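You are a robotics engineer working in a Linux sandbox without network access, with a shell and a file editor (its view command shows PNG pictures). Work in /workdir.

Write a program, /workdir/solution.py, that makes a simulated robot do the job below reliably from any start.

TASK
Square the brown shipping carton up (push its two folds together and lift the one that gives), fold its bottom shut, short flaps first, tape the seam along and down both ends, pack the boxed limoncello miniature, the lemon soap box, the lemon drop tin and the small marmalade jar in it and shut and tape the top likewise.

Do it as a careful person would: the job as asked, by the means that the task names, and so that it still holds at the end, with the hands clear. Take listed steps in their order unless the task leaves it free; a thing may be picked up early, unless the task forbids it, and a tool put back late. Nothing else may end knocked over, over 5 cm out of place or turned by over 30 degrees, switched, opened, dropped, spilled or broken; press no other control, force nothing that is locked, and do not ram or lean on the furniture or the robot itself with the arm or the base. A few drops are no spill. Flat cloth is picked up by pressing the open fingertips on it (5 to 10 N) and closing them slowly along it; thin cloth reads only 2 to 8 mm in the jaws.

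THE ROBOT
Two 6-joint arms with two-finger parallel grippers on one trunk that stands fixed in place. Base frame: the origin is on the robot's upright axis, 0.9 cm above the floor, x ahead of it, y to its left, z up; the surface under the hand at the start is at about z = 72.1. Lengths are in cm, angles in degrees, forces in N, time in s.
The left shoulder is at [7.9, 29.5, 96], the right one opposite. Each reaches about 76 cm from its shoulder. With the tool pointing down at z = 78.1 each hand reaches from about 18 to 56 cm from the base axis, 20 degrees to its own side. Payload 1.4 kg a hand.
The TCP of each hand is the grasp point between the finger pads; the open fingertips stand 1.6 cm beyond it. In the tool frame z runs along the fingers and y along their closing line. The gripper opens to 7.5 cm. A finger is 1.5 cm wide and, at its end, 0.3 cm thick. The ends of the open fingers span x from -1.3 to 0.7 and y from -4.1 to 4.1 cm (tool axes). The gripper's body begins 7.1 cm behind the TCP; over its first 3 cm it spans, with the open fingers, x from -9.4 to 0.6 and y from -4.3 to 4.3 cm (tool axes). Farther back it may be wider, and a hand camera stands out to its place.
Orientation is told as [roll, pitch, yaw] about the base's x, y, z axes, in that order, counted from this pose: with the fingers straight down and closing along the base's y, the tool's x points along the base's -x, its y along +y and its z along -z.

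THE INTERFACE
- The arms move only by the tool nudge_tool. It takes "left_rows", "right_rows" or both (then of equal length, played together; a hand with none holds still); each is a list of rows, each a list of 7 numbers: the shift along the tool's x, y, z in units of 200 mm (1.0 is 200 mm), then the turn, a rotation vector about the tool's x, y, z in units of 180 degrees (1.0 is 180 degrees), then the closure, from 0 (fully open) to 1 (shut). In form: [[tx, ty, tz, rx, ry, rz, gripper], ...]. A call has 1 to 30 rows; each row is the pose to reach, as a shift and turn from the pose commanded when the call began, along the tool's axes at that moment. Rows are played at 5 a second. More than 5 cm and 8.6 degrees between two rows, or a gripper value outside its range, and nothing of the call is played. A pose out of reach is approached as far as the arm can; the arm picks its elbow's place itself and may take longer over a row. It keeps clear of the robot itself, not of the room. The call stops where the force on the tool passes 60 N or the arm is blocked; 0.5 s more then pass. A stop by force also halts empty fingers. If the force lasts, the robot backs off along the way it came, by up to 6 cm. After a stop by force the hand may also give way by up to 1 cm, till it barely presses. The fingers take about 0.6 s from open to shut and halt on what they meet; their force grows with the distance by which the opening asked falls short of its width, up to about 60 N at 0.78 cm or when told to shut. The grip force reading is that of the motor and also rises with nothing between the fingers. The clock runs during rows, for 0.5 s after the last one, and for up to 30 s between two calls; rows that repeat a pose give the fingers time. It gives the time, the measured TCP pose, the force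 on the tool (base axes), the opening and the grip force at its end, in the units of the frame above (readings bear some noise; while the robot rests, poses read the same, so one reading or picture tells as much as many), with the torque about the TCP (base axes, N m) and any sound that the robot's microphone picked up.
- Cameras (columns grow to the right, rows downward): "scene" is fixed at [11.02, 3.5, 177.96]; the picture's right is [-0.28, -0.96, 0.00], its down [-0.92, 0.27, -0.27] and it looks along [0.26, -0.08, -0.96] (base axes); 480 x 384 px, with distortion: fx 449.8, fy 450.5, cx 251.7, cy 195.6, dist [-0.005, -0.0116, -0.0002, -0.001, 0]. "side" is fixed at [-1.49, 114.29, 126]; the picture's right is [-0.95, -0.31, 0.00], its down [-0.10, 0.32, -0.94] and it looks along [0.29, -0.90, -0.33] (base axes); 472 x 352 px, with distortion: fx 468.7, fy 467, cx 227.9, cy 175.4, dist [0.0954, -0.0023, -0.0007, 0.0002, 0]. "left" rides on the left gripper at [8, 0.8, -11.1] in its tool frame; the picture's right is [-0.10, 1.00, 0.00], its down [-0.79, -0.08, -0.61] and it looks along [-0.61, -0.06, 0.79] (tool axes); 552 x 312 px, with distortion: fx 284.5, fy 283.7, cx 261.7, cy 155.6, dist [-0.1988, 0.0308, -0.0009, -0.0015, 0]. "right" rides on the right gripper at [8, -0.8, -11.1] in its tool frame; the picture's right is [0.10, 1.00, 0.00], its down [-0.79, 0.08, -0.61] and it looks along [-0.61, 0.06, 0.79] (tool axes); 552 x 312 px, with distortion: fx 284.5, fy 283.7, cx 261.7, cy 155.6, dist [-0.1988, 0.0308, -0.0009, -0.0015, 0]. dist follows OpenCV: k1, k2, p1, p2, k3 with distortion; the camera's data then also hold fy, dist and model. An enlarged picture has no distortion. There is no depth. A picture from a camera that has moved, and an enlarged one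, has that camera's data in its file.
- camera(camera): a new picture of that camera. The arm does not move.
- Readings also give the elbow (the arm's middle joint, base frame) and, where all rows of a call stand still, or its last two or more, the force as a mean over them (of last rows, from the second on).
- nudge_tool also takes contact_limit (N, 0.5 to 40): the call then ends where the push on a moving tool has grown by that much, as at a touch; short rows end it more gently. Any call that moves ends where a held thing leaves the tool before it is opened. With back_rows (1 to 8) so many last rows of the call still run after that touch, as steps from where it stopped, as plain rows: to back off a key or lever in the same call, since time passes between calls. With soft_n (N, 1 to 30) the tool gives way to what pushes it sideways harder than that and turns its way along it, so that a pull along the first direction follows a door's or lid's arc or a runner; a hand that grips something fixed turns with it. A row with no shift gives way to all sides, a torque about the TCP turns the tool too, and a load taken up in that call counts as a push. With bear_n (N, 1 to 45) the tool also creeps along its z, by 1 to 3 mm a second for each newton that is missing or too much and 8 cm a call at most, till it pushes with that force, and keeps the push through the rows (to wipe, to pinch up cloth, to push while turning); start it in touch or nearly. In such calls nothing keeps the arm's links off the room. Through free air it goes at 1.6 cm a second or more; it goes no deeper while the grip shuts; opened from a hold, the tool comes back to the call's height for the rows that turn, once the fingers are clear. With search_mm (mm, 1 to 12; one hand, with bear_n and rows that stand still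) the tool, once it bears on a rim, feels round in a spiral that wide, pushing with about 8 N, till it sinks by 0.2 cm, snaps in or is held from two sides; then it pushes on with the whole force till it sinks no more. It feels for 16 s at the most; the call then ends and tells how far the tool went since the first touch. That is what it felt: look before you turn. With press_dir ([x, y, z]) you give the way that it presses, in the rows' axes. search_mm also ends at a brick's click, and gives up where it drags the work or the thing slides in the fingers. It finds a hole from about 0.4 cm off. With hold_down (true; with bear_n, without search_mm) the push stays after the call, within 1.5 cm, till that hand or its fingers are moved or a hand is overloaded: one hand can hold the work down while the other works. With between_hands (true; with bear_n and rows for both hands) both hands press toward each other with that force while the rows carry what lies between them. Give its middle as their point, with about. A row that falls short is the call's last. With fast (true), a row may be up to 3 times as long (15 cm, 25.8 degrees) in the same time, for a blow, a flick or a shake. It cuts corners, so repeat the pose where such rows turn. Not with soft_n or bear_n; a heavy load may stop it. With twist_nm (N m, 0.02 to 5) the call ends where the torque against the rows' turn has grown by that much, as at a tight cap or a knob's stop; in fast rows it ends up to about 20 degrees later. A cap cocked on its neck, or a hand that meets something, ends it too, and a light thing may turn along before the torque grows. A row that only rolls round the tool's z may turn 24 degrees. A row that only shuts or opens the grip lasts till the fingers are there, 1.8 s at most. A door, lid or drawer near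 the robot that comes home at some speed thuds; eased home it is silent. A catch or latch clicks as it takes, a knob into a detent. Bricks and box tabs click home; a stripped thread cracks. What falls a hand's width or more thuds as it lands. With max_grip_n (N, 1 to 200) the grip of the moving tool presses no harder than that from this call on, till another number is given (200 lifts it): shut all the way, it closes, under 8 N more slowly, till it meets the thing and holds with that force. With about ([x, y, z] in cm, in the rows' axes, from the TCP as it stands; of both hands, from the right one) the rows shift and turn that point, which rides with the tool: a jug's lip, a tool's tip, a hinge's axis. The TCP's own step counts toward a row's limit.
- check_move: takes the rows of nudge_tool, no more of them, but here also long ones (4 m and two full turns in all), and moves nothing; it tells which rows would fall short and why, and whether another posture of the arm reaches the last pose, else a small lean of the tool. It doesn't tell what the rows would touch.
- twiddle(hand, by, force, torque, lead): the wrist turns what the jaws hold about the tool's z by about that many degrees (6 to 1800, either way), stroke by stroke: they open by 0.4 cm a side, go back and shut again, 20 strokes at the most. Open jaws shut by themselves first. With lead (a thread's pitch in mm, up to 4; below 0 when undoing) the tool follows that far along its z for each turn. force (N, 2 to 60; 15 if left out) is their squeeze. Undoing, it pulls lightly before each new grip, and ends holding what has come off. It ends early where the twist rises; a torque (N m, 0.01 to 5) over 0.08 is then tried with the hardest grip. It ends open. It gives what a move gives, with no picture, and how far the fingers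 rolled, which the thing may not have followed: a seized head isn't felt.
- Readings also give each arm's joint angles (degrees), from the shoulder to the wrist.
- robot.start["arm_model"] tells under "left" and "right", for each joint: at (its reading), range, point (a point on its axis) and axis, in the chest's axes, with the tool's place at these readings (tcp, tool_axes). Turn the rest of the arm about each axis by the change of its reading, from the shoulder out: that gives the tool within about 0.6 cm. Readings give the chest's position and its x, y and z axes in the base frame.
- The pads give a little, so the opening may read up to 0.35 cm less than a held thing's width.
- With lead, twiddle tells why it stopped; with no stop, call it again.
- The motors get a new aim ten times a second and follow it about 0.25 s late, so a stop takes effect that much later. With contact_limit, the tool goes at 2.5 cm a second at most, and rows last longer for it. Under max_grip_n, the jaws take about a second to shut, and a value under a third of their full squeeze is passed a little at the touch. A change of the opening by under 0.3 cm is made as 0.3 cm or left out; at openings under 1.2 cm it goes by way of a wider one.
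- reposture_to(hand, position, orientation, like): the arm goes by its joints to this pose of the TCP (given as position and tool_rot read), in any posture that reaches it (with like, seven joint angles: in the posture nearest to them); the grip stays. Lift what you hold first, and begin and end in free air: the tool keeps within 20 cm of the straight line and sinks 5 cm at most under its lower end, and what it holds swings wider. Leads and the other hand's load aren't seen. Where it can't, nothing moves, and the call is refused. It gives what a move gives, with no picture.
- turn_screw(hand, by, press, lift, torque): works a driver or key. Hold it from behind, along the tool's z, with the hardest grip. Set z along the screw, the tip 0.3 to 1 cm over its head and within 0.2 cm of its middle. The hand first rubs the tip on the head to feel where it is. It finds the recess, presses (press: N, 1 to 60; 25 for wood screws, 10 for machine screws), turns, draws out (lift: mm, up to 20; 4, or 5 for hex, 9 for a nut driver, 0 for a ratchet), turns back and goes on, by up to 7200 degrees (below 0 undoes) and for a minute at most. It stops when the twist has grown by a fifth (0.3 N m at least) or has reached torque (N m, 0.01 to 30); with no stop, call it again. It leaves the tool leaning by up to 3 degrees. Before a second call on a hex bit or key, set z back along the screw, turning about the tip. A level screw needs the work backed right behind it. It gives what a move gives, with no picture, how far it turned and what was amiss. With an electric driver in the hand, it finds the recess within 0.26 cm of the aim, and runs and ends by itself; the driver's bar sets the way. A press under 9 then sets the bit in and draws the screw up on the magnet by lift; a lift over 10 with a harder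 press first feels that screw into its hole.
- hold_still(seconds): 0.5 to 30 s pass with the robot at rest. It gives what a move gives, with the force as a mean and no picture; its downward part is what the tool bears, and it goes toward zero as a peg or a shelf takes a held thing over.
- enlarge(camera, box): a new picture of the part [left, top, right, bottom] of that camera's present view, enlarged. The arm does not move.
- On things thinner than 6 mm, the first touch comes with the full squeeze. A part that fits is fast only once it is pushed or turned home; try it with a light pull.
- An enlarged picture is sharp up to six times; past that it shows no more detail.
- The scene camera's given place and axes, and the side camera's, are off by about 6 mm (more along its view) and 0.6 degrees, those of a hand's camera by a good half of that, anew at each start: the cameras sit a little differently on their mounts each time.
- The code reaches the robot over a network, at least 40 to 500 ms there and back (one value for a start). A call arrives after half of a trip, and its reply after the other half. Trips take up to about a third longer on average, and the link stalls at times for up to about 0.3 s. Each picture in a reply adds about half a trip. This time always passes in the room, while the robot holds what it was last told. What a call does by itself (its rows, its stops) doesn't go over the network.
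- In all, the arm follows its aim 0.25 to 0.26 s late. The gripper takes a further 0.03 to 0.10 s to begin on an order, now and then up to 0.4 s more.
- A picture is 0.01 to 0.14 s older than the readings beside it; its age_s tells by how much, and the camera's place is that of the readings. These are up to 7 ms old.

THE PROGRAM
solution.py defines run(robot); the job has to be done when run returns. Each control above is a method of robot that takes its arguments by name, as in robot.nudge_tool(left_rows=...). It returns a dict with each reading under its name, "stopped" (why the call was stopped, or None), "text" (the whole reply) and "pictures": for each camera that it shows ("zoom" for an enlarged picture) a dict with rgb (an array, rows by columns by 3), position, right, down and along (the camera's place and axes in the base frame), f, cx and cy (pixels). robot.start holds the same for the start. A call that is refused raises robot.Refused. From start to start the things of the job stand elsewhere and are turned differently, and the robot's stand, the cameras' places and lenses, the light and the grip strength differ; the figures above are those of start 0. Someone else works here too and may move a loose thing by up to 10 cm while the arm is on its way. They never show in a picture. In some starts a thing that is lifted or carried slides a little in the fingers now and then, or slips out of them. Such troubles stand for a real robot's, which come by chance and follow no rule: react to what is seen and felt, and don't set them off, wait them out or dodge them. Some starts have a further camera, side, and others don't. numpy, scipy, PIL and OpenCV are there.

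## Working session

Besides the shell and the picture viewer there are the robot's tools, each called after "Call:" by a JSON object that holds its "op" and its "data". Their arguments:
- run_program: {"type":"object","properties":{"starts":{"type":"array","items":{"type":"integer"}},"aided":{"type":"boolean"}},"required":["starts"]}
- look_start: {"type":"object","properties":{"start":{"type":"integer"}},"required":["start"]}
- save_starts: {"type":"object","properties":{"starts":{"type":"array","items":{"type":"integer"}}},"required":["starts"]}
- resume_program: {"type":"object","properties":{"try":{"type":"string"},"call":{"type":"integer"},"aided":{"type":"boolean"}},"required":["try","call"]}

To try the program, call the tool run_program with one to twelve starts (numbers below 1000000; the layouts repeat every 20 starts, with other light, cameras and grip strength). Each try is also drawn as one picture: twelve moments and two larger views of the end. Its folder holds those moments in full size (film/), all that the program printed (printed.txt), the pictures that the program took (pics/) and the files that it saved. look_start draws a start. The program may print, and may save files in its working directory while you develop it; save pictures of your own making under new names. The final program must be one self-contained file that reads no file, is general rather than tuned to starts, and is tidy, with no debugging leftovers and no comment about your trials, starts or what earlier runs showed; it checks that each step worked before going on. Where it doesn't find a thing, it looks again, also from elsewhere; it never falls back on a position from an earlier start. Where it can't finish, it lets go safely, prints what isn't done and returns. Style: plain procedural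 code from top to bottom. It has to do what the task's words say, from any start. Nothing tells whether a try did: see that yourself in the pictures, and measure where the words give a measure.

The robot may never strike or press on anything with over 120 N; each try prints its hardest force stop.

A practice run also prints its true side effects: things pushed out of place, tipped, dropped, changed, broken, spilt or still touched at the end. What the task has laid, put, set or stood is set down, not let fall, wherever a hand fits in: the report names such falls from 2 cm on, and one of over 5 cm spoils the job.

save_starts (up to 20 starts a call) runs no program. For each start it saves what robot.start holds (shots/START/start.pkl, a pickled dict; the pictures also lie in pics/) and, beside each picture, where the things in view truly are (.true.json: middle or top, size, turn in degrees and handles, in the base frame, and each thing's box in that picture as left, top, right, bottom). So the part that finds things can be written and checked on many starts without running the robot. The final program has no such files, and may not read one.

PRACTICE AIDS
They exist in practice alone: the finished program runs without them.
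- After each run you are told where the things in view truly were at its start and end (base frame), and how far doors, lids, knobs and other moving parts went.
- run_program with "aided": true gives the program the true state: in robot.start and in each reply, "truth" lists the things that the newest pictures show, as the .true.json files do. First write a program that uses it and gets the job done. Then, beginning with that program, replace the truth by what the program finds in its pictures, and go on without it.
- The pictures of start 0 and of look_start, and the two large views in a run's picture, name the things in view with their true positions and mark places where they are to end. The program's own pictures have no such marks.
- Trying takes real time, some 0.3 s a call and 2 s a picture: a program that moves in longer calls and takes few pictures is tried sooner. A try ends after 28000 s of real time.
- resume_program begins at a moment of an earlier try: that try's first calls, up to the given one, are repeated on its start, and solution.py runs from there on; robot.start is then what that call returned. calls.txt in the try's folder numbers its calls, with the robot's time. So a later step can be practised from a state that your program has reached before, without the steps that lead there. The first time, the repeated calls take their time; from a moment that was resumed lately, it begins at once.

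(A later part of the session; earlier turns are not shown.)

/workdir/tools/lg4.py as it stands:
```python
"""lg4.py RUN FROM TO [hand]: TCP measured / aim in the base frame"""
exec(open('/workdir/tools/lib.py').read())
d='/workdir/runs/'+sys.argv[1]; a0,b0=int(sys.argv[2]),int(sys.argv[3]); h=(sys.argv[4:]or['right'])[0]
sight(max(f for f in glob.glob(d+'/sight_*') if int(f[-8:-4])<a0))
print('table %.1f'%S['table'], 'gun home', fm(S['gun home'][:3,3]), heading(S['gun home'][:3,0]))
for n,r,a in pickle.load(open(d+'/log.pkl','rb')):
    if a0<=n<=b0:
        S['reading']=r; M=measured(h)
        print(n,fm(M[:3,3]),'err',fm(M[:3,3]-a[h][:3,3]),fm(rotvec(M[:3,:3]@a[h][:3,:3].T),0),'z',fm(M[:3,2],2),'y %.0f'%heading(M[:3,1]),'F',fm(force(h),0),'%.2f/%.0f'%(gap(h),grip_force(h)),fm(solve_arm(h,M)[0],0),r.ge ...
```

```bash
cd /workdir && cat /tmp/dry.txt | cut -c1-230; for s in 142 147; do echo "== $s"; grep -n -E 'gun|Trouble' runs/116_start$s/log.txt | cut -c1-200 | head -40; done
```

```text
2.9/0.83/12.0 2.7/0.97/7.7 2.9/0.85/12.7 2.7/1.00/8.3 0 389s 668 lay_carton.r(-0.1,10) bend.r(0.2,23) 
2.9/0.82/11.9 2.6/0.95/8.0 2.8/0.82/12.9 2.4/1.00/9.1 1 646s 648 lay_carton.r(0.1,4) plan_carry.r(1.3,7) bend.r(0.2,24) bend_over.r(0.8,4) 
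2.9/0.82/12.1 2.7/0.95/8.2 2.8/0.83/12.9 2.4/1.00/9.1 2 572s 675 lay_carton.r(0.1,6) bend.r(0.2,28) 
2.9/0.83/11.9 2.7/0.97/7.7 2.9/0.83/13.1 2.7/0.95/8.1 3 366s 704 bend.r(0.6,5) lay_carton.r(-0.1,9) bend.r(0.2,23) bend_over.r(1.7,7) 
2.9/0.83/11.8 2.7/0.97/7.7 2.9/0.84/12.8 2.7/1.00/8.1 4 180s 709 bend.r(0.6,5) lay_carton.r(-0.1,9) bend.r(0.2,21) 
2.9/0.83/11.9 2.7/0.97/7.7 2.9/0.84/12.9 2.7/0.98/8.2 5 165s 690 bend.r(1.2,7) bend.r(0.6,7) lay_carton.r(-0.2,10) bend.r(0.2,20) 
2.9/0.84/11.8 2.5/1.00/8.0 2.9/0.82/13.3 2.6/0.91/8.3 6 97s 698 lay_carton.r(0.3,4) bend.r(0.2,21) 
2.9/0.83/11.8 2.7/0.97/7.8 2.9/0.84/12.7 2.7/1.00/8.1 7 175s 715 bend.r(0.6,6) lay_carton.r(-0.1,8) bend.r(0.2,20) 
2.9/0.83/11.9 2.7/0.97/7.7 2.9/0.84/12.9 2.7/0.98/8.2 8 166s 708 bend.r(1.2,7) bend.r(0.6,6) lay_carton.r(-0.1,10) bend.r(0.2,22) 
2.9/0.84/11.9 2.7/0.97/7.5 2.9/0.85/12.8 2.7/1.00/8.2 9 181s 677 lay_carton.r(-0.0,11) bend.r(0.2,23) 
2.9/0.83/11.9 2.7/0.99/7.8 2.9/0.84/12.9 2.7/1.00/8.2 10 353s 710 bend.r(0.6,6) lay_carton.r(-0.3,13) bend.r(0.2,22) bend_over.r(1.7,6) 
2.9/0.83/11.9 2.7/0.97/7.7 2.9/0.84/12.9 2.7/1.00/8.1 11 785s 743 bend.r(1.2,6) bend.r(0.6,6) lay_carton.r(-0.1,9) bend.r(0.2,21) 
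2.8/0.68/13.9 1.8/0.76/9.0 2.8/0.84/12.7 2.4/1.00/9.1 12 486s 616 plan_carry.r(2.1,4) swing_gun.r(7.1,3) lay_carton.r(-1.0,5) bend.r(0.2,25) bend_over.r(0.3,6) swing_gun.r(7.1,3) 
2.8/0.81/12.3 2.4/0.85/8.7 2.8/0.84/12.8 2.7/1.00/9.8 13 365s 630 plan_carry.r(2.1,5) lay_carton.r(-0.5,6) bend.r(0.2,26) 
2.9/0.84/11.8 2.7/0.97/7.5 2.9/0.83/13.1 2.7/0.95/8.1 14 163s 707 lay_carton.r(-0.0,10) bend.r(0.2,21) 
2.9/0.83/12.0 2.7/0.99/7.7 2.9/0.84/12.9 2.7/1.00/8.2 15 166s 729 lay_carton.r(-0.3,14) bend.r(0.2,23) 
2.9/0.83/11.9 2.6/1.00/8.0 2.9/0.82/13.2 2.6/0.91/8.3 16 100s 698 lay_carton.r(0.1,4) bend.r(0.2,23) bend_over.r(1.7,7) 
2.9/0.83/12.0 2.7/0.97/7.7 2.9/0.84/12.9 2.7/1.00/8.2 17 180s 730 lay_carton.r(-0.1,10) bend.r(0.2,23) 
2.9/0.83/11.9 2.6/1.00/8.1 2.8/0.84/12.7 2.7/1.00/9.8 18 162s 624 lay_carton.r(0.2,4) bend.r(0.2,22) 
2.9/0.83/11.9 2.7/0.97/7.7 2.9/0.84/12.9 2.7/1.00/8.2 19 178s 690 bend.r(1.2,7) bend.r(0.6,7) lay_carton.r(-0.1,10) bend.r(0.2,20) 
== 142
1:   seek gun right 0.77 (38.9 -70.2 72.9) -4 0.0 6
5:Trouble: a hand met something
20:   seek gun right 0.82 (38.4 -71.9 72.0) -5 0.0 6
43:   gun move [ 0.  2. 20.] room 18.3
44:   close gun 0.56 (1.2 0.2) 1
45:   gun move [  0.   0. -20.] room 18.3
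46:   close gun 0.71 (0.3 -0.3) 153
47:   gun move [  0.   0. -30.] room 18.5
48:   gun move [  0.   0. -20.] room 18.4
49:   gun move [  0.   0. -30.] room 18.5
50:   gun move [  0.   0. -20.] room 18.4
51:Trouble: the tape gun cannot be taken
52:   FAILED [547] take_gun:1950 < tape_end:2186
54:   gun move [  0.   0. -30.] room 17.5
55:   close gun 0.73 (0.5 -0.3) 104
56:   gun move [  0.   0. -20.] room 18.3
57:   close gun 0.70 (0.3 -0.3) 117
58:   gun move [  0.   0. -30.] room 18.5
59:   gun move [  0.   0. -20.] room 18.5
60:   gun move [  0.   0. -30.] room 18.5
61:   gun move [  0.   0. -20.] room 18.3
62:Trouble: the tape gun cannot be taken
63:   FAILED [600] take_gun:1950 < tape_end:2186
65:   gun move [  0.   0. -30.] room 17.5
66:   close gun 0.73 (0.5 -0.5) 104
67:   gun move [  0.   0. -20.] room 18.4
68:   close gun 0.71 (0.3 -0.3) 152
69:   gun move [  0.   0. -30.] room 17.8
70:   gun move [  0.   0. -20.] room 18.4
71:   gun move [  0.   0. -30.] room 18.3
72:   gun move [  0.   0. -30.] room 18.5
73:Trouble: the tape gun cannot be taken
74:   FAILED [653] take_gun:1950 < tape_end:2186
76:   gun move [  0.   0. -30.] room 17.5
77:   close gun 0.73 (0.5 -0.3) 104
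78:   gun move [  0.   0. -20.] room 18.3
79:   close gun 0.70 (0.3 -0.3) 117
80:   gun move [  0.   0. -30.] room 18.4
81:   gun move [  0.   0. -20.] room 18.3
82:   gun move [  0.   0. -30.] room 18.4
== 147
1:   seek gun scene 0.51 (65.0 -35.3 73.3) -120 5.0 6
2:   seek gun scene 0.52 (65.0 -35.1 73.3) -119 5.0 6
9:   seek gun scene 0.51 (63.7 -36.6 73.1) -122 5.0 6
10:   seek gun scene 0.52 (63.7 -36.6 73.1) -71 5.0 6
29:   seek gun scene 0.53 (63.7 -36.6 73.1) -52 5.0 6
30:   seek gun right 0.79 (63.8 -36.6 73.1) 26 0.0 6
31:   gun move [-4.  2. 30.] room 15.6
32:   close gun 0.56 (-0.7 0.0) 0
33:   gun move [  2.  -6. -20.] room 7.8
34:   close gun 0.74 (0.0 0.5) 138
35:   gun move [  2.  -6. -20.] room 8.0
36:   gun move [  2.  -6. -20.] room 8.0
37:   gun move [  2.  -6. -20.] room 8.0
38:   gun move [  2.  -6. -20.] room 8.0
39:Trouble: the tape gun cannot be taken
40:   FAILED [427] take_gun:1950 < tape_end:2186
43:   seek gun right 0.73 (60.3 -34.8 73.1) 58 1.0 6
44:   gun move [-2.  0.  0.] room 12.1
45:   close gun 0.41 (-0.2 -0.7) 144
46:   gun move [  0. -10. -20.] room 8.4
47:   close gun 0.70 (0.2 0.5) 147
48:   gun move [ -2.  -8. -20.] room 6.8
49:   gun move [ -2.  -8. -20.] room 6.8
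50:   gun move [ -2.  -8. -20.] room 6.8
51:   gun move [ -2.  -8. -20.] room 6.8
52:Trouble: the tape gun cannot be taken
53:   FAILED [505] take_gun:1950 < tape_end:2186
55:   gun move [ -2.  -8. -20.] room 6.8
56:   close gun 0.67 (0.2 0.3) 111
57:   gun move [ -2.  -8. -20.] room 6.8
58:   close gun 0.67 (0.0 0.5) 111
59:   gun move [ -2.  -8. -20.] room 6.8
60:   gun move [ -2.  -8. -20.] room 6.8
61:   gun move [ -2.  -8. -20.] room 6.8
62:   gun move [ -2.  -8. -20.] room 6.8
63:Trouble: the tape gun cannot be taken
64:   FAILED [558] take_gun:1950 < tape_end:2186
66:   gun move [ -4.  -8. -30.] room 6.6
67:   close gun 0.67 (0.0 0.5) 108
68:   gun move [ -4.  -8. -30.] room 6.6
```

```bash
cd /workdir && cat src/survey.py
```

```text
# ---------------------------------------------------------------- what is where

BULK = {'gun': [(pose((0, 0, 2.9)), (5, 5, 2.9)), (pose((8, -4.5, 2.9)), (3.8, 2.8, 2.9)), (pose((-12.3, -2.75, 2.9)), (6.5, 1.4, 1.8))],
        'board': [(pose(), (9.5, 14, 0.85))], 'leaflet': [(pose(SHEET_SLOPE @ (0, 15, -5), SHEET_SLOPE), (21, 15, 6))]}
ALIKE = {'flat carton': 0.45, 'gun': 0.55, **dict.fromkeys(GOODS, 0.58)}


def note_carton(K, angle, folds=None):
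    S['carton'], S['angle'] = K, angle
    S['folds'] = S['folds'] if folds is None else folds
    S['things']['carton'] = list(panels(K, angle, S['folds']).values())


def note_thing(name, G):
    """G is the thing's pose on what it lies on."""
    S['poses'][name], bulk = G, BULK.get(name) or [(pose(S['sizes'][name] * UP / 2), S['sizes'][name] / 2)]
    S['things'][name] = [(G @ T, vec(*half)) for T, half in bulk]


def boxes_but(*names):
    return [box for name, thing in S['things'].items() if name not in names for box in thing]


def on_bench(p):
    return vec(*p[:2], S['table'])


def underlay(p):
    """The point of the board or else of the bench that lies under a point."""
    p = on_bench(p)
    return p + sum(box[1] * UP for box in S['things'].get('board', ()) if box_distance(p, box) < 0)


def views_on(middle, radius):
    """Views of a place, one after the other: the scene camera's, then those of the hands from several sides."""
    park(*HANDS)
    yield look('scene', middle, radius)
    for hand in sorted(HANDS, key=lambda h: -SIDE[h] * middle[1]):
        for T in viewpoints(hand, middle, 3):
            yield look_from(hand, T)
        park(hand)


def apart_from(view, name):
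    """The view, with the other known things that might be mistaken for this one hidden."""
    hidden = view['hidden'].copy()
    for T, half in boxes_but(name, 'board', 'leaflet', 'carton' if name == 'flat carton' else None):
        paint(hidden, view, at(T, CUBE * half))
    return {**view, 'hidden': hidden}


def seek(name, middle, reach, views=()):
    """The pose of a thing that is within reach of a point. New views are taken till one shows it well, or several agree on it."""
    middle, finds = np.array(middle), []
    for view in itertools.chain(views, views_on(middle, reach + 8)):
        score, G, parts = spot(apart_from(view, name), name, [middle], reach)
        hidden = sample(view['hidden'], project(view, at(G, [points.mean(0) for _, points in parts]))[0], 1)
        if S.get('verbose', 0) > (score > ALIKE[name] and parts is LOOKS[name][1] and view['owner'] == 'scene'): print('   seek', name, view['owner'], '%.2f' % score, fm(G[:3, 3]), '%.0f' % heading(G[:3, 0]), hidden.sum(), len(parts))  #dev
        expected = name != 'gun' or (name in S['poses'] and apart(G, S['poses'][name])[1] < 20)
        if not hidden[0] or (expected and not hidden[-1]):
            finds.append((score, G, parts))
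            agreeing = [find for find in finds if apart(find[1], G)[0] < 2]
            score, G, parts = max(agreeing, key=lambda find: find[0])
            if score > ALIKE[name] - 0.05 * min(len(agreeing) - 1, 3):
                S['sizes'][name] = np.ptp(parts[0][1], axis=0).round(2)
                S['looks'][name] = [known is parts for known in LOOKS[name][1:]].index(True)
                park(*HANDS)
                return G
        elif score > ALIKE[name]:
            middle[:] = G[:3, 3]
    raise Failed('the %s is not to be seen' % name)


def see_thing(name, reach=15):
    """Finds a thing again, on the board or on the bench."""
    G = seek(name, underlay(S['poses'][name][:3, 3]), reach)
    under = underlay(G[:3, 3])
    note_thing(name, G if abs(G[2, 3] - under[2]) < 0.3 else seek(name, under, 3))


def glance_at(name):
    """Notes where a thing lies now, if the scene camera shows it."""
    middle = underlay(S['poses'][name][:3, 3])
    score, G, _ = spot(apart_from(look('scene', middle, 23), name), name, [middle], 15)
    if score > ALIKE[name]:
        note_thing(name, pose(underlay(G[:3, 3]), G[:3, :3]))


def see_close(hand, name):
    """The hand's camera looks at the thing that it is about to take; tells whether this lies about where it was."""
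    before, view = S['poses'][name], look(hand)
    score, G, _ = spot(apart_from(view, name), name, [before[:3, 3]], 11)
    keep_close(view, name, before, score, G)  #dev
    distance, angle = apart(G, before)
    there = distance < 1.8 and (score > 0.48 if name in GOODS else score > 0.3 and (angle < 25 or score < 0.5))
    if there and name in GOODS:
        note_thing(name, pose(G[:3, 3], before[:3, :3]))
    return there


def see_flat_carton(middle, reach, height_spread=0.01):
    """Finds the flat carton; its size in the picture tells the bench's height."""
    G = seek('flat carton', middle, reach)
    view = look('scene', G[:3, 3])
    found = fit_edges(lambda v: (list(panels(lying(*v[:3], FLAT_ANGLE, v[3]), FLAT_ANGLE).values()), [view['pose']]),
                      (*G[:2, 3], heading(G[:3, 0]), S['table']), (1, 1, 3, height_spread), [view], (20, 8, 3, 2))[0]
    S['table'] = found[3]
    note_carton(lying(*found[:3], FLAT_ANGLE, found[3]), FLAT_ANGLE)
    return view


def see_bench_edge(view):
    """The line that best parts the grey bench top from what is in front of it: its normal and distance."""
    seen = from_above(view, view['hidden'], S['table'], 1) == 0
    tint = from_above(view, tints(view['rgb']), S['table'])
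    tint -= np.median(tint[seen & (np.abs(MAP[..., :2] - (52, -30)) < (18, 35)).all(-1)], 0)
    grey = (np.abs(tint[..., 1:].sum(-1)) < 0.15) & (np.abs(tint[..., 1]) < 0.08) & (tint[..., 0] > -0.25)
    near = (np.abs(MAP[..., :2] - (25, -22)) < (25, 42)).all(-1)
    votes, lines = np.where(seen, 2.0 * grey - 1, -0.02)[near], []
    for yaw in range(-40, 41):
        counts, steps = np.histogram(MAP[near] @ -toward(yaw), 160, (-80, 0), weights=votes)
        lines.append((counts.cumsum().max(), yaw, -steps[1 + counts.cumsum().argmax()]))
    return toward(max(lines)[1]), max(lines)[2]


def survey():
    """Finds all that lies round the flat carton."""
    park(*HANDS)
    view, middle = look(), on_bench(S['carton'][:3, 3])
    for box in S['things']['carton']:
        paint(view['hidden'], view, at(box[0], CUBE * box[1]))
    score, G, _ = spot(view, 'leaflet', [on_bench((x, y)) for x in (58, 74, 90) for y in range(-52, 30, 16)], 12, range(-140, -39, 8))
    if S.get('verbose', 0) > (score > 0.35): print('   leaflet %.2f' % score, fm(G[:3, 3]), '%.0f' % heading(G[:3, 0]))  #dev
    if score > 0.3:
        note_thing('leaflet', G)
    note_thing('gun', seek('gun', middle - (0, 35, 0), 42, [view]))
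    beside = seek('soap box', middle + (0, 35, 0.85), 38, [view])[:3, 3]
    views = [look('scene', beside, 30)]
    for name in GOODS:
        note_thing(name, seek(name, beside, 27, views))
        paint(view['hidden'], view, at(S['poses'][name], 1.2 * LOOKS[name][1][0][1]))
    note_thing('board', spot(view, 'board', [on_bench(np.mean([S['poses'][name][:3, 3] for name in GOODS], 0))], 9)[1])
    paint(view['hidden'], view, at(S['poses']['board'], LOOKS['board'][1][0][1]))
    S['edge'] = see_bench_edge(view)


def outline(low, high, z=0.5):
    """Points along the sides of a rectangle."""
    return np.array([(x, y, z) for i, x in enumerate(np.linspace(low[0], high[0], 11)) for k, y in enumerate(np.linspace(low[1], high[1], 9))
                     if i in (0, 10) or k in (0, 8)])


def room_for(places, points, overhang, *ignored):
    """How far these points of a thing keep from the other things, and from hanging so far over the bench's edge, at each place."""
    points = places[..., None, :3, 3] + points @ np.swapaxes(places[..., :3, :3], -1, -2)
    free = points @ S['edge'][0] - S['edge'][1] + overhang
    for box in boxes_but(*ignored) + [PLATE]:
        free = np.minimum(free, box_distance(points, box))
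    return free.min(-1)


def grid_of(*values):
    return np.stack(np.meshgrid(*values, indexing='ij'), -1).reshape(-1, len(values)).astype(float)


def bench_pose(place):
    """The pose for a place (x, y, yaw) on the bench, or a stack of them."""
    place = np.asarray(place, float)
    R = Rotation.from_euler('z', place[..., 2:].reshape(-1, 1), degrees=True).as_matrix().reshape(place.shape + (3,))
    return pose(place * (1, 1, 0) + S['table'] * UP, R)
```

```bash
cd /workdir && cat tools/lg7.py; echo; python3 tools/lg4.py 116_start142 500 548 right | cut -c1-220
```

```text
"""lg7.py RUN FROM TO: right tip in the frame of the true gun"""
exec(open('/workdir/tools/lib.py').read())
d='/workdir/runs/'+sys.argv[1]; a0,b0=int(sys.argv[2]),int(sys.argv[3])
sight(min(glob.glob(d+'/sight_*'),key=lambda f:abs(int(f[-8:-4])-a0)))
print('table',S['table'],'offsets',S['offsets']['right'],'gun',fm(S['poses']['gun'][:3,3]),heading(S['poses']['gun'][:3,0]),'true',fm(gun0()[:3,3]),heading(gun0()[:3,0]),TRUTH['blue tape gun'].get('tilt'))
G=S['poses']['gun']
for n,r,a in pickle.load(open(d+'/log.pkl','rb')):
    if a0<=n<=b0:
        S['reading']=r; M=inv(G)@measured('right')
        if M[2,3]<12: print(n,'tcp',fm(M[:3,3]),'aim',fm((inv(G)@a['right'])[:3,3]),fm(force('right')@G[:3,:3],0),'z',fm(M[:3,2],2),'y',fm(M[:3,1],2),'%.2f'%gap('right'),fm(solve_arm('right',measured('right'))[0],0),r.get('heard') or '')

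table 72.0 gun home (38.4 -71.9 72.0) -4.800000000341216
500 (26.1 -75.3 76.2) err (-1.0 -0.4 -0.6) (-2 3 -1) z (0.50 0.07 -0.87) y 100 F (-0 6 -1) 2.21/17 (-71 58 69 47 61 -79) 
501 (26.7 -75.7 76.4) err (-1.0 -0.7 -0.5) (-2 2 -1) z (0.49 0.12 -0.86) y 105 F (-4 8 -1) 2.21/17 (-71 62 61 54 60 -85) 
502 (26.7 -75.7 76.3) err (-0.9 -0.8 -0.2) (-2 2 -1) z (0.49 0.13 -0.86) y 105 F (-0 -2 -2) 2.19/17 (-71 62 61 54 60 -84) 
503 (26.9 -75.7 75.8) err (-0.7 -1.0 0.4) (-2 1 -1) z (0.50 0.12 -0.86) y 105 F (-1 -0 -0) 2.21/16 (-71 62 62 53 59 -85) 
504 (26.8 -75.7 75.6) err (-0.2 -0.2 -0.1) (-1 0 -0) z (0.50 0.12 -0.86) y 105 F (-0 1 -2) 2.21/16 (-71 62 62 52 59 -85) 
505 (26.8 -75.5 75.5) err (-0.2 -0.0 -0.2) (-0 0 -0) z (0.50 0.13 -0.86) y 105 F (-0 -2 -0) 5.98/0 (-71 62 62 52 59 -85) 
506 (26.8 -75.6 81.3) err (-0.1 0.1 -0.5) (0 0 -0) z (0.49 0.13 -0.86) y 105 F (1 -3 -1) 5.98/0 (-71 58 58 62 60 -84) 
507 (27.8 -76.0 85.1) err (-0.3 0.1 -0.4) (-0 1 -0) z (0.53 0.08 -0.84) y 104 F (-1 4 -2) 5.98/0 (-70 54 57 62 58 -83) 
508 (28.5 -40.4 118.7) err (0.3 0.2 -0.0) (-1 0 0) z (0.70 -0.33 -0.64) y 65 F (-1 -2 1) 5.98/0 (-23 -25 85 69 92 0) 
510 (37.5 -60.6 82.1) err (0.2 0.1 0.3) (-1 0 0) z (-0.11 -0.50 -0.86) y -13 F (-1 1 0) 5.98/0 (-38 36 95 34 117 61) 
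512 (38.1 -61.1 84.1) err (-0.2 0.0 -0.6) (-0 1 -0) z (-0.09 -0.52 -0.85) y -11 F (-1 1 -3) 5.98/0 (-38 34 94 35 118 59) 
513 (28.4 -40.3 118.3) err (0.3 0.2 -0.3) (-0 0 -1) z (0.69 -0.34 -0.65) y 64 F (-1 1 -1) 5.98/0 (-23 -25 86 69 92 2) 
515 (36.0 -60.9 82.2) err (0.1 0.0 0.4) (-0 -0 1) z (-0.02 -0.35 -0.94) y -4 F (-1 2 1) 5.98/0 (-44 36 93 37 105 48) 
516 (36.0 -61.1 75.2) err (0.2 -0.1 0.4) (-1 -0 0) z (-0.02 -0.35 -0.94) y -4 F (0 0 0) 5.98/0 (-44 44 97 25 105 48) 
517 (35.8 -61.0 74.9) err (-0.1 -0.0 0.0) (-1 0 0) z (-0.03 -0.35 -0.94) y -4 F (0 -1 1) 0.00/0 (-44 45 98 24 106 48) 
518 (35.8 -61.0 74.8) err (-0.0 -0.0 -0.1) (-0 0 -0) z (-0.03 -0.36 -0.93) y -4 F (2 -2 -0) 0.00/0 (-44 45 98 24 106 49) 
519 (35.8 -61.1 74.8) err (-0.0 -0.0 -0.1) (-1 0 0) z (-0.03 -0.36 -0.93) y -4 F (1 -1 -0) 6.02/0 (-44 45 98 24 106 48) 
520 (35.7 -60.9 80.5) err (-0.1 0.1 -0.3) (-0 0 -0) z (-0.04 -0.35 -0.93) y -4 F (-0 0 -2) 6.02/0 (-44 38 95 34 106 49) 
521 (37.9 -61.2 84.9) err (-0.2 0.1 -0.4) (-0 1 0) z (0.03 -0.40 -0.91) y -4 F (2 -2 -1) 6.02/0 (-42 33 92 37 106 50) 
522 (28.5 -40.3 118.5) err (0.4 0.2 -0.1) (-0 -0 -1) z (0.69 -0.34 -0.64) y 64 F (0 -0 0) 6.02/0 (-23 -25 85 69 92 1) 
524 (37.7 -60.5 82.2) err (0.3 0.1 0.4) (-1 0 1) z (-0.11 -0.50 -0.86) y -13 F (-0 0 1) 6.02/0 (-38 36 95 35 117 61) 
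525 (37.5 -60.6 75.0) err (0.1 0.1 0.2) (-0 0 0) z (-0.11 -0.49 -0.86) y -13 F (-2 1 1) 6.02/0 (-38 45 99 22 117 61) 
526 (37.4 -60.6 74.9) err (-0.0 0.0 0.1) (-1 0 -0) z (-0.12 -0.49 -0.86) y -13 F (-0 0 1) 0.05/0 (-38 45 99 22 117 61) 
527 (37.3 -60.6 74.9) err (-0.0 0.1 0.0) (-0 0 0) z (-0.12 -0.50 -0.86) y -13 F (-1 0 0) 0.05/0 (-38 45 99 22 118 61) 
528 (37.4 -60.7 74.9) err (-0.0 -0.1 0.0) (-1 0 -0) z (-0.12 -0.50 -0.86) y -13 F (-0 0 -0) 6.05/0 (-38 45 99 22 118 61) 
529 (37.3 -60.4 80.4) err (-0.1 0.2 -0.5) (-0 1 -0) z (-0.13 -0.50 -0.86) y -13 F (-3 1 -2) 6.05/0 (-38 38 96 32 118 62) 
530 (40.0 -61.5 85.1) err (-0.2 0.2 -0.6) (-0 1 -0) z (-0.05 -0.57 -0.82) y -12 F (-5 3 -1) 6.05/0 (-37 34 93 33 119 61) 
531 (28.5 -40.3 118.5) err (0.4 0.2 -0.2) (-1 0 -1) z (0.69 -0.34 -0.64) y 64 F (0 -0 -1) 6.05/0 (-23 -25 86 69 92 1) 
533 (36.0 -60.7 82.1) err (0.2 0.2 0.2) (-1 0 1) z (-0.03 -0.35 -0.94) y -4 F (0 0 0) 6.05/0 (-44 36 94 37 106 48) 
534 (35.9 -61.0 75.2) err (0.0 -0.0 0.3) (-1 0 0) z (-0.03 -0.35 -0.94) y -4 F (-0 1 1) 6.05/0 (-44 44 98 25 106 48) 
535 (35.8 -61.0 75.0) err (-0.1 -0.0 0.1) (-1 0 -0) z (-0.03 -0.35 -0.94) y -4 F (0 0 0) 0.00/46 (-44 44 98 24 106 48) 
536 (35.8 -61.0 75.0) err (-0.0 -0.0 0.0) (-0 0 -0) z (-0.03 -0.35 -0.93) y -4 F (0 1 0) 0.00/46 (-44 44 98 25 106 49) 
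537 (35.7 -61.0 75.0) err (-0.1 -0.0 0.0) (-0 0 -0) z (-0.03 -0.35 -0.93) y -5 F (1 -1 -1) 5.98/0 (-44 44 98 24 106 49) 
538 (35.6 -60.8 80.5) err (-0.1 0.2 -0.5) (-0 0 -0) z (-0.04 -0.35 -0.94) y -5 F (-0 0 -1) 5.98/0 (-44 38 95 34 106 49) 
539 (37.8 -61.3 84.9) err (-0.3 0.1 -0.5) (-0 1 -0) z (0.03 -0.41 -0.91) y -4 F (2 -2 -1) 5.98/0 (-42 33 92 37 106 50) 
540 (28.5 -40.2 118.3) err (0.3 0.3 -0.4) (-0 1 -1) z (0.68 -0.34 -0.65) y 64 F (0 0 -0) 5.98/0 (-22 -25 86 70 93 2) 
542 (37.4 -60.4 82.0) err (0.0 0.2 0.2) (-1 0 0) z (-0.11 -0.50 -0.86) y -13 F (-3 2 0) 5.98/0 (-38 36 96 34 117 61) 
543 (37.5 -60.7 75.1) err (0.1 0.0 0.2) (-1 0 0) z (-0.11 -0.50 -0.86) y -13 F (0 1 0) 5.98/0 (-38 45 99 22 117 61) 
544 (37.3 -60.6 74.8) err (-0.1 0.0 0.0) (-0 0 -0) z (-0.12 -0.49 -0.86) y -13 F (-1 0 0) 0.10/0 (-39 45 99 22 117 61) 
545 (37.2 -60.7 74.8) err (-0.1 -0.0 0.0) (-0 0 -0) z (-0.12 -0.50 -0.86) y -13 F (-4 3 2) 0.10/0 (-39 45 99 22 118 61) 
546 (37.3 -60.7 74.8) err (-0.1 -0.1 0.0) (-0 0 -0) z (-0.12 -0.50 -0.86) y -13 F (1 1 -0) 6.05/0 (-39 45 99 22 118 61) 
547 (37.1 -60.5 80.4) err (-0.2 0.2 -0.4) (0 1 -0) z (-0.13 -0.49 -0.86) y -13 F (4 -2 -2) 6.05/0 (-38 38 96 32 118 61) 
```

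```bash
cd /workdir && python3 tools/lg4.py 116_start147 366 428 right | cut -c1-220
```

```text
table 73.1 gun home (63.7 -36.6 73.1) -71.00000000013806
367 (28.1 -40.2 118.7) err (-0.2 0.1 0.0) (0 -0 -0) z (0.70 -0.32 -0.64) y 65 F (1 1 -1) 0.00/46 (-25 -25 85 70 90 0) 
369 (58.1 -36.3 93.7) err (-0.3 0.2 0.1) (1 0 -0) z (0.26 -0.54 -0.80) y -168 F (-4 -1 -0) 7.49/0 (7 46 63 57 124 -95) 
370 (58.1 -36.3 93.7) err (-0.3 0.2 0.1) (1 0 -0) z (0.26 -0.54 -0.80) y -168 F (-3 -1 -0) 7.49/0 (7 46 63 57 124 -95) 
372 (28.4 -40.3 119.0) err (0.1 -0.1 0.3) (-1 -0 0) z (0.70 -0.33 -0.64) y 65 F (1 1 2) 7.49/0 (-25 -25 84 70 90 -0) 
373 (53.8 -44.6 83.7) err (-0.1 -0.2 0.7) (-0 -0 -0) z (0.46 0.21 -0.86) y 115 F (-0 -0 1) 6.01/0 (-21 43 80 35 69 -42) 
375 (53.9 -44.6 76.3) err (0.0 -0.1 0.4) (-0 -0 -0) z (0.45 0.21 -0.86) y 115 F (-0 -1 0) 6.01/0 (-21 51 84 23 69 -42) 
376 (53.9 -44.4 76.2) err (-0.0 0.1 0.3) (0 -0 -0) z (0.45 0.22 -0.86) y 116 F (-1 -0 2) 2.20/18 (-21 51 84 23 69 -42) 
377 (53.7 -44.4 76.3) err (-0.1 0.0 -0.9) (0 0 0) z (0.45 0.22 -0.87) y 116 F (1 -0 -3) 2.20/17 (-21 51 84 23 69 -42) 
378 (53.4 -45.5 77.3) err (-0.6 -0.4 -0.8) (-2 1 -1) z (0.41 0.24 -0.88) y 122 F (1 -0 -3) 2.20/17 (-22 51 80 31 68 -51) 
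379 (53.9 -45.5 77.1) err (-0.9 -0.2 -1.0) (-1 2 -1) z (0.36 0.33 -0.87) y 131 F (-7 3 -2) 2.20/17 (-23 56 72 39 64 -60) 
380 (54.4 -46.4 77.2) err (-1.1 -0.4 -1.0) (-2 2 -1) z (0.34 0.36 -0.87) y 138 F (-8 4 -2) 2.20/17 (-23 59 66 45 62 -69) 
381 (55.4 -46.4 77.3) err (-0.7 -0.5 -0.9) (-2 2 -0) z (0.29 0.41 -0.86) y 146 F (-6 4 -3) 2.20/18 (-23 64 55 55 61 -77) 
382 (55.4 -46.5 77.3) err (-0.5 -0.6 -0.8) (-2 1 -0) z (0.29 0.42 -0.86) y 146 F (-9 5 -1) 2.20/18 (-24 64 54 55 60 -78) 
383 (55.5 -46.3 76.8) err (-0.1 -0.5 -0.2) (-1 0 0) z (0.30 0.42 -0.86) y 146 F (2 -2 -1) 2.20/17 (-24 64 55 53 60 -78) 
384 (55.6 -46.2 76.7) err (0.1 -0.1 -0.1) (-0 0 0) z (0.29 0.42 -0.86) y 146 F (-8 4 -2) 2.20/18 (-23 65 55 54 60 -78) 
385 (55.7 -46.4 76.9) err (0.1 -0.2 0.1) (-0 0 0) z (0.30 0.42 -0.86) y 146 F (-1 0 -1) 5.98/0 (-23 65 54 54 60 -78) 
386 (55.5 -46.1 82.5) err (-0.0 0.2 -0.3) (0 1 0) z (0.29 0.42 -0.86) y 146 F (8 -5 0) 5.98/0 (-23 61 48 64 60 -78) 
387 (56.6 -45.5 86.2) err (-0.1 -0.0 -0.5) (-0 0 -0) z (0.35 0.43 -0.83) y 145 F (9 -5 1) 5.98/0 (-23 58 48 64 58 -76) 
388 (28.5 -40.2 118.7) err (0.2 0.1 0.0) (-0 -0 0) z (0.70 -0.32 -0.64) y 65 F (-0 1 -2) 5.98/0 (-25 -25 85 70 90 0) 
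390 (52.3 -30.5 83.9) err (-0.1 -0.4 0.2) (-0 -0 0) z (0.38 0.27 -0.88) y 36 F (-0 -1 0) 5.98/0 (-11 38 92 29 70 46) 
392 (52.5 -30.8 87.0) err (-0.1 0.0 -0.6) (-0 0 0) z (0.40 0.28 -0.87) y 36 F (-1 1 -2) 5.98/0 (-12 36 89 34 69 46) 
393 (28.4 -40.3 118.7) err (0.2 -0.0 -0.1) (0 -0 -0) z (0.70 -0.32 -0.64) y 65 F (0 1 1) 5.98/0 (-25 -25 85 70 90 0) 
395 (52.9 -29.9 83.9) err (0.4 -0.1 0.3) (-1 -0 0) z (0.40 0.25 -0.88) y 34 F (1 -0 1) 5.98/0 (-10 38 92 28 71 49) 
396 (52.7 -29.9 77.0) err (0.1 -0.1 0.4) (-1 -0 -0) z (0.40 0.25 -0.88) y 34 F (-0 0 1) 5.98/0 (-11 46 97 16 71 49) 
397 (52.6 -29.8 76.8) err (0.0 0.0 0.2) (-0 -0 0) z (0.39 0.26 -0.88) y 34 F (0 0 0) 0.00/0 (-10 46 97 16 71 49) 
398 (52.6 -29.7 76.8) err (0.0 0.0 0.0) (0 -0 0) z (0.39 0.26 -0.88) y 34 F (1 1 0) 0.00/0 (-10 46 97 16 71 49) 
399 (52.6 -29.7 76.8) err (0.0 0.0 0.0) (0 -0 0) z (0.39 0.26 -0.88) y 34 F (0 0 0) 6.01/0 (-10 46 97 16 71 49) 
400 (52.6 -29.7 82.3) err (0.0 0.1 -0.5) (0 0 0) z (0.39 0.26 -0.88) y 34 F (-2 1 -1) 6.01/0 (-10 40 94 26 71 49) 
401 (53.4 -30.8 87.7) err (0.0 0.3 -0.5) (-0 1 0) z (0.46 0.30 -0.83) y 34 F (5 -1 -1) 6.01/0 (-13 35 92 29 66 48) 
402 (28.4 -40.3 118.7) err (0.2 -0.0 -0.0) (0 -0 0) z (0.70 -0.32 -0.64) y 65 F (1 -0 -1) 6.01/0 (-25 -25 85 70 90 0) 
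404 (52.6 -29.8 84.0) err (0.1 0.0 0.4) (-1 -1 0) z (0.40 0.25 -0.88) y 34 F (1 -1 2) 6.01/0 (-10 38 93 28 71 49) 
405 (52.6 -30.0 77.0) err (0.1 -0.2 0.3) (-0 -0 0) z (0.40 0.26 -0.88) y 34 F (-0 -0 2) 6.01/0 (-11 46 97 16 71 49) 
406 (52.6 -29.8 76.8) err (0.0 -0.0 0.2) (-0 -0 0) z (0.39 0.26 -0.88) y 34 F (0 0 0) 0.00/0 (-11 46 97 16 71 49) 
407 (52.6 -29.9 76.8) err (-0.0 -0.0 0.0) (-0 0 0) z (0.39 0.26 -0.88) y 34 F (-2 -0 -2) 0.00/0 (-11 46 97 16 71 49) 
408 (52.6 -29.8 76.8) err (0.0 -0.0 0.0) (-0 -0 0) z (0.39 0.26 -0.88) y 34 F (0 -0 -0) 5.98/0 (-11 46 97 16 71 49) 
409 (52.6 -29.7 82.4) err (0.0 0.1 -0.4) (0 0 0) z (0.39 0.26 -0.88) y 34 F (-2 -0 -2) 5.98/0 (-10 40 94 26 71 49) 
410 (52.5 -31.5 87.2) err (-0.1 0.1 -0.5) (-0 0 0) z (0.42 0.26 -0.87) y 33 F (2 -0 -1) 5.98/0 (-13 34 91 32 69 48) 
411 (28.3 -40.2 118.6) err (0.0 0.1 -0.1) (0 -0 -0) z (0.70 -0.32 -0.64) y 65 F (1 1 0) 5.98/0 (-25 -25 86 70 90 0) 
413 (52.5 -30.0 84.3) err (-0.0 -0.2 0.6) (-1 -0 -0) z (0.40 0.25 -0.88) y 34 F (-1 0 0) 5.98/0 (-11 37 93 28 71 49) 
414 (52.6 -30.1 77.1) err (0.1 -0.3 0.4) (-0 -0 -0) z (0.40 0.25 -0.88) y 34 F (-0 -1 1) 5.98/0 (-11 46 97 16 71 49) 
415 (52.6 -29.9 76.8) err (0.0 -0.1 0.2) (-0 -0 -0) z (0.39 0.26 -0.88) y 34 F (-1 0 0) 0.00/0 (-11 46 97 16 71 49) 
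416 (52.6 -30.0 76.9) err (0.0 -0.1 0.1) (-0 -0 -0) z (0.39 0.26 -0.88) y 34 F (0 1 0) 0.00/0 (-11 46 97 16 71 49) 
417 (52.5 -30.0 76.8) err (-0.0 -0.1 0.0) (-0 -0 -0) z (0.39 0.26 -0.88) y 34 F (1 0 1) 5.98/0 (-11 46 97 16 71 49) 
418 (52.3 -29.8 82.5) err (-0.2 0.1 -0.3) (0 0 0) z (0.39 0.26 -0.88) y 34 F (-0 0 -2) 5.98/0 (-11 39 95 26 71 49) 
419 (52.5 -31.4 87.3) err (-0.1 0.3 -0.4) (-0 1 0) z (0.41 0.26 -0.87) y 33 F (-3 2 -2) 5.98/0 (-13 34 91 33 70 48) 
420 (28.4 -40.3 118.9) err (0.1 -0.1 0.1) (0 -0 0) z (0.70 -0.32 -0.64) y 65 F (1 1 4) 5.98/0 (-25 -25 85 70 90 -0) 
422 (52.5 -29.9 83.9) err (-0.0 -0.1 0.3) (-1 -0 0) z (0.39 0.25 -0.88) y 34 F (2 -1 1) 5.98/0 (-11 38 93 28 71 49) 
423 (52.7 -29.9 77.1) err (0.2 -0.1 0.5) (-0 -0 0) z (0.40 0.26 -0.88) y 34 F (2 -0 1) 5.98/0 (-11 46 96 16 71 49) 
424 (52.6 -29.8 76.9) err (0.1 -0.0 0.3) (-0 -0 0) z (0.40 0.26 -0.88) y 34 F (0 -0 0) 0.00/0 (-11 46 97 16 71 49) 
425 (52.6 -29.8 77.0) err (-0.0 0.0 0.1) (0 0 0) z (0.39 0.26 -0.88) y 34 F (1 -0 -0) 0.00/0 (-11 46 97 16 71 49) 
426 (52.5 -29.9 76.9) err (-0.0 -0.0 0.1) (-0 0 0) z (0.39 0.26 -0.88) y 34 F (0 -0 -0) 5.98/0 (-11 46 97 16 71 49) 
427 (52.5 -29.8 82.5) err (-0.1 0.0 -0.4) (0 1 0) z (0.39 0.26 -0.88) y 34 F (-1 0 -2) 5.98/0 (-11 39 94 26 71 49) 
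```

```bash
cd /workdir && cat src/spot.py; ls runs/116_start142/pics | tail -60 | tr '\n' ' '; ls runs/116_start142 | tr '\n' ' '
```

```text
# ---------------------------------------------------------------- knowing things by their looks

GOODS = {'limoncello': vec(11.4, 3.8, 3.8), 'soap box': vec(7.9, 5.0, 3.0), 'tin': vec(5.6, 5.6, 3.0), 'jar': vec(5.2, 5.2, 4.1)}
SQUARE, ROUND = CUBE[::2, :2], np.array([toward(a)[:2] for a in range(0, 360, 15)])
GREY, WOOD, CARD, WHITE, INK = (150, 150, 150), (195, 160, 120), (180, 140, 95), (235, 232, 220), (160, 165, 190)
SHEET_SLOPE = rot((1, 0, 0), 62)
GUN_STANCES = [placed(height * UP, rot((0, -1, 0), pitch) @ rot((1, 0, 0), spin), 2.9 * UP)
               for spin, pitch, height in ((0, 0, 2.9), (90, 6.5, 5.9), (180, 4.5, 2.9), (270, 11.7, 5.45))]


def prism(colour, shape, x, y, length, width, *heights):
    return colour, np.array([(x + a * length / 2, y + b * width / 2, z) for a, b in shape for z in heights])


def lemon(x, y, z, size):
    leaves = [((75, 125, 65), *leaf) for leaf in ((-1, 1, 1, 0.55), (-1.13, -0.13, 0.55, 0.9), (0.43, 0.7, 0.9, 0.55), (0.6, 0.3, 0.35, 0.75))]
    return [prism(colour, ROUND, x + size * a, y + size * b, size * length, size * width, z)
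            for colour, a, b, length, width in leaves + [((228, 202, 60), 0, 0, 1.15, 1.6)]]


def faces(name, shape, sides, rim, border, motif, words):
    """How one of the goods may look: with its label up, with that lost in glare, upside down, and on its side."""
    length, width, z = GOODS[name]
    body = prism(sides, shape, 0, 0, length, width, 0, z)
    label = [prism(WHITE, shape, 0, 0, length - 2 * border, width - 2 * border, z), prism(INK, SQUARE, *words, z), *lemon(*motif[:2], z, motif[2])]
    fallen = [(colour, points[:, (0, 2, 1)] + (0, -z / 2, width / 2)) for colour, points in (body, prism(rim, shape, 0, 0, length, width, z - 1, z))]
    return [[body, prism(rim, shape, 0, 0, length, width, z), *label], [body, prism((255, 255, 255), shape, 0, 0, length - 0.4, width - 0.4, z)],
            [body], fallen]


def gun_faces():
    """How the tape gun looks in each of its stances."""
    handle, blade = prism((45, 80, 135), SQUARE, -12.3, -2.75, 13, 2.6, 1.6, 4.2), prism((120, 88, 62), ROUND, 9.2, -3.5, 1.8, 2.2, 1, 5)
    tape, roller = prism((150, 92, 42), ROUND, 0, 0, 10.9, 10.9, 0.7, 5.5), prism((45, 45, 48), ROUND, 10.6, -6.15, 2.4, 2.4, 1, 5.5)
    outer, inner = ([prism((195, 120, 55), ROUND, 0, 0, 10.9, 10.9, z), prism((52, 90, 145), ROUND, 0, 0, 7.6, 7.6, z)] for z in (5.5, 0.7))
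    plate = GREY, np.array([(-7.3, 1.3, 0), (2.5, 1.3, 0), (10.8, -6.2, 0), (-7.3, -4.2, 0)])
    edge = [handle, roller, ((175, 108, 50), blade[1]), ((175, 108, 50), tape[1])]
    looks = [handle, blade, tape, *outer, roller], edge, [handle, blade, tape, *inner, roller, plate], edge
    return [[(colour, at(T, points)) for colour, points in parts] for T, parts in zip(GUN_STANCES, looks)]


LOOKS = {  # the size of a search cell, and for each look the painted parts from below up
    'limoncello': (0.25, *faces('limoncello', SQUARE, (50, 62, 115), (70, 90, 165), 0.2, (-3.45, -0.15, 1), (1.45, 0, 6.1, 0.8))),
    'soap box': (0.25, *faces('soap box', SQUARE, (150, 128, 50), (232, 205, 80), 0.2, (-2.2, -0.2, 1.33), (1.05, 0, 4.2, 1.1))),
    'tin': (0.25, *faces('tin', ROUND, (48, 92, 55), (62, 128, 75), 0.56, (0.3, 0.43, 1), (0, -1.16, 2.7, 0.5))),
    'jar': (0.25, *faces('jar', ROUND, (175, 112, 45), (210, 172, 90), 0.6, (0.26, 0.4, 0.9), (0, -1, 2.4, 0.45))),
    'gun': (0.5, *gun_faces()),
    'flat carton': (1, [prism(CARD, SQUARE, 0, 0, LENGTH + WIDTH, HEIGHT + 2 * FLAP, 1), *lemon(1.4, -0.6, 1, 2.9),
                        prism((135, 112, 118), SQUARE, 10.2, 0.8, 12, 1.8, 1)]
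                    + [prism((70, 55, 40), SQUARE, -3.3, y, 0.6, FLAP, 1) for y in (-8.8, 8.8)]),
    'board': (1, [prism(WOOD, SQUARE, 0, 0, 19, 28, 0.85)]),
    'leaflet': (1, [(colour, points @ SHEET_SLOPE.T) for colour, points in [prism((175, 175, 170), SQUARE, 0, 15, 42, 30, 0)] + [
        prism((110, 88, 62), ROUND, x, y, 9.4, width, 0) for x in (-15, -5, 5, 15) for y, width in ((19, 10), (6.3, 7.5))]])}


def tints(rgb):
    return np.log(cv2.GaussianBlur(np.asarray(rgb, np.float32), (0, 0), 0.7) + 20) @ np.float32([[0.2, 1, 0], [0.2, -1, 1], [0.2, 0, -1]])


def likeness(image, seen, pattern, mask):
    """The correlation of a pattern with the seen part of an image, at each place."""
    pattern = (pattern - pattern[mask > 0].mean(0)) * mask[..., None]
    energy, count = (pattern ** 2).sum(-1), sum_over(seen, mask) + 1
    ours, theirs = np.dstack([sum_over(seen, pattern[..., c]) for c in range(3)]), sum_over(image, mask)
    common = sum(sum_over(image[..., c], pattern[..., c]) for c in range(3)) - (ours * theirs).sum(-1) / count
    spreads = sum_over(seen, energy) - (ours ** 2).sum(-1) / count, sum_over((image ** 2).sum(-1), mask) - (theirs ** 2).sum(-1) / count
    return common / np.sqrt((0.85 * spreads[0] + 0.25 * energy.sum()) * (spreads[1] + 0.05 * energy.sum()))


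def match(view, name, parts, middle, reach, cell, yaws, scales):
    """Paints a thing as the view would show it, and slides that over the view; gives the best likeness, its pose and the parts."""
    ground = WOOD if name in GOODS and middle[2] > S['table'] + 0.4 else GREY
    level, eye = middle + parts[-1][1][:, 2].mean() * UP, view['pose'][:3, 3]
    size = int(1.2 * max(np.linalg.norm(points, axis=1).max() for _, points in parts) / cell) + 5
    steps = np.arange(-size - int(reach / cell), size + int(reach / cell) + 1) * cell
    grid = level + np.stack(np.meshgrid(steps, steps, 0.0), -1)[:, :, 0]
    pixels = project(view, grid)[0]
    seen = (sample(view['hidden'], pixels, 1) == 0).astype(np.float32)
    soft = cv2.GaussianBlur(view['rgb'], (0, 0), 0.4 * cell * view['focal'][0] / np.linalg.norm(level - eye))
    image, best = tints(sample(soft, pixels, 128)) * seen[..., None], (-1, pose(middle), parts)
    for yaw in yaws:
        for scale in scales:
            pattern, mask = np.full((2 * size + 1, 2 * size + 1, 3), ground, np.uint8), np.zeros((2 * size + 1,) * 2, np.uint8)
            for colour, points in parts:
                rays = at(pose(middle, scale * rot(UP, yaw)), points) - eye
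                outline = cv2.convexHull((16 * (size + (eye + rays * (level - eye)[2] / rays[:, 2:] - level)[:, :2] / cell)).round().astype(np.int32))
                cv2.fillConvexPoly(pattern, outline, colour, cv2.LINE_8, 4)
                cv2.fillConvexPoly(mask, outline, 1, cv2.LINE_8, 4)
            mask = ndimage.distance_transform_edt(mask == 0) * cell <= 2.5 * LOOKS[name][0]
            score = likeness(image, seen, tints(pattern), mask.astype(np.float32)) * (np.linalg.norm(grid - level, axis=-1) <= reach)
            if score.max() > best[0]:
                best = score.max(), pose(grid.reshape(-1, 3)[score.argmax()] - level + middle, rot(UP, yaw)), parts
    return best


def spot(view, name, middles, reach, yaws=range(0, 360, 10)):
    """Seeks a thing round points of its support; gives how like it the best find is (1 at most), its pose and its look."""
    (cell, *looks), finds = LOOKS[name], []
    doubts = (0, 0.1, 0.12, 0.17) if name in GOODS else (0, 0.02, 0.02, 0.02) if 'lost at' in S else [0]
    for parts, doubt in zip(looks, doubts):
        G = max((match(view, name, parts, middle, reach, cell, yaws, [1]) for middle in middles), key=lambda find: find[0])[1]
        for step, scales in [(3, (0.95, 1, 1.05))] if name in GOODS else [(3, [1]), (0.8, [1])]:
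            score, G, _ = match(view, name, parts, G[:3, 3], 4 * cell, cell / 3, heading(G[:3, 0]) + step * np.arange(-3, 4), scales)
        finds.append((score - doubt, G, parts))
        if score - doubt > 0.68:
            break
    return max(finds, key=lambda find: find[0])
654_zoom.json 654_zoom.png 656_right.json 656_right.png 659_zoom.json 659_zoom.png 661_right.json 661_right.png 664_zoom.json 664_zoom.png 673_zoom.json 673_zoom.png 683_zoom.json 683_zoom.png 692_zoom.json 692_zoom.png 699_scene.json 699_scene.png 707_zoom.json 707_zoom.png 708_zoom.json 708_zoom.png 710_right.json 710_right.png 713_zoom.json 713_zoom.png 715_right.json 715_right.png 718_zoom.json 718_zoom.png 727_zoom.json 727_zoom.png 737_zoom.json 737_zoom.png 746_zoom.json 746_zoom.png 753_scene.json 753_scene.png 761_zoom.json 761_zoom.png 762_zoom.json 762_zoom.png 764_right.json 764_right.png 767_zoom.json 767_zoom.png 769_right.json 769_right.png 772_zoom.json 772_zoom.png 781_zoom.json 781_zoom.png 790_zoom.json 790_zoom.png 800_zoom.json 800_zoom.png 807_scene.json 807_scene.png 815_zoom.json 815_zoom.png calls.txt ck_1.pkl ck_2.pkl ck_3.pkl close_0494.pkl close_0511.pkl close_0559.pkl close_0564.pkl close_0612.pkl close_0617.pkl close_0665.pkl close_0670.pkl close_0718.pkl close_0723.pkl film film.png log.pkl log.txt pics printed.txt sight_0273.pkl sight_0289.pkl sight_0300.pkl sight_0316.pkl sight_0335.pkl sight_0345.pkl sight_0355.pkl sight_0395.pkl sight_0403.pkl sight_0411.pkl sight_0443.pkl sight_0490.pkl sight_0556.pkl sight_0609.pkl sight_0662.pkl sight_0715.pkl sight_0768.pkl solution.py 
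```

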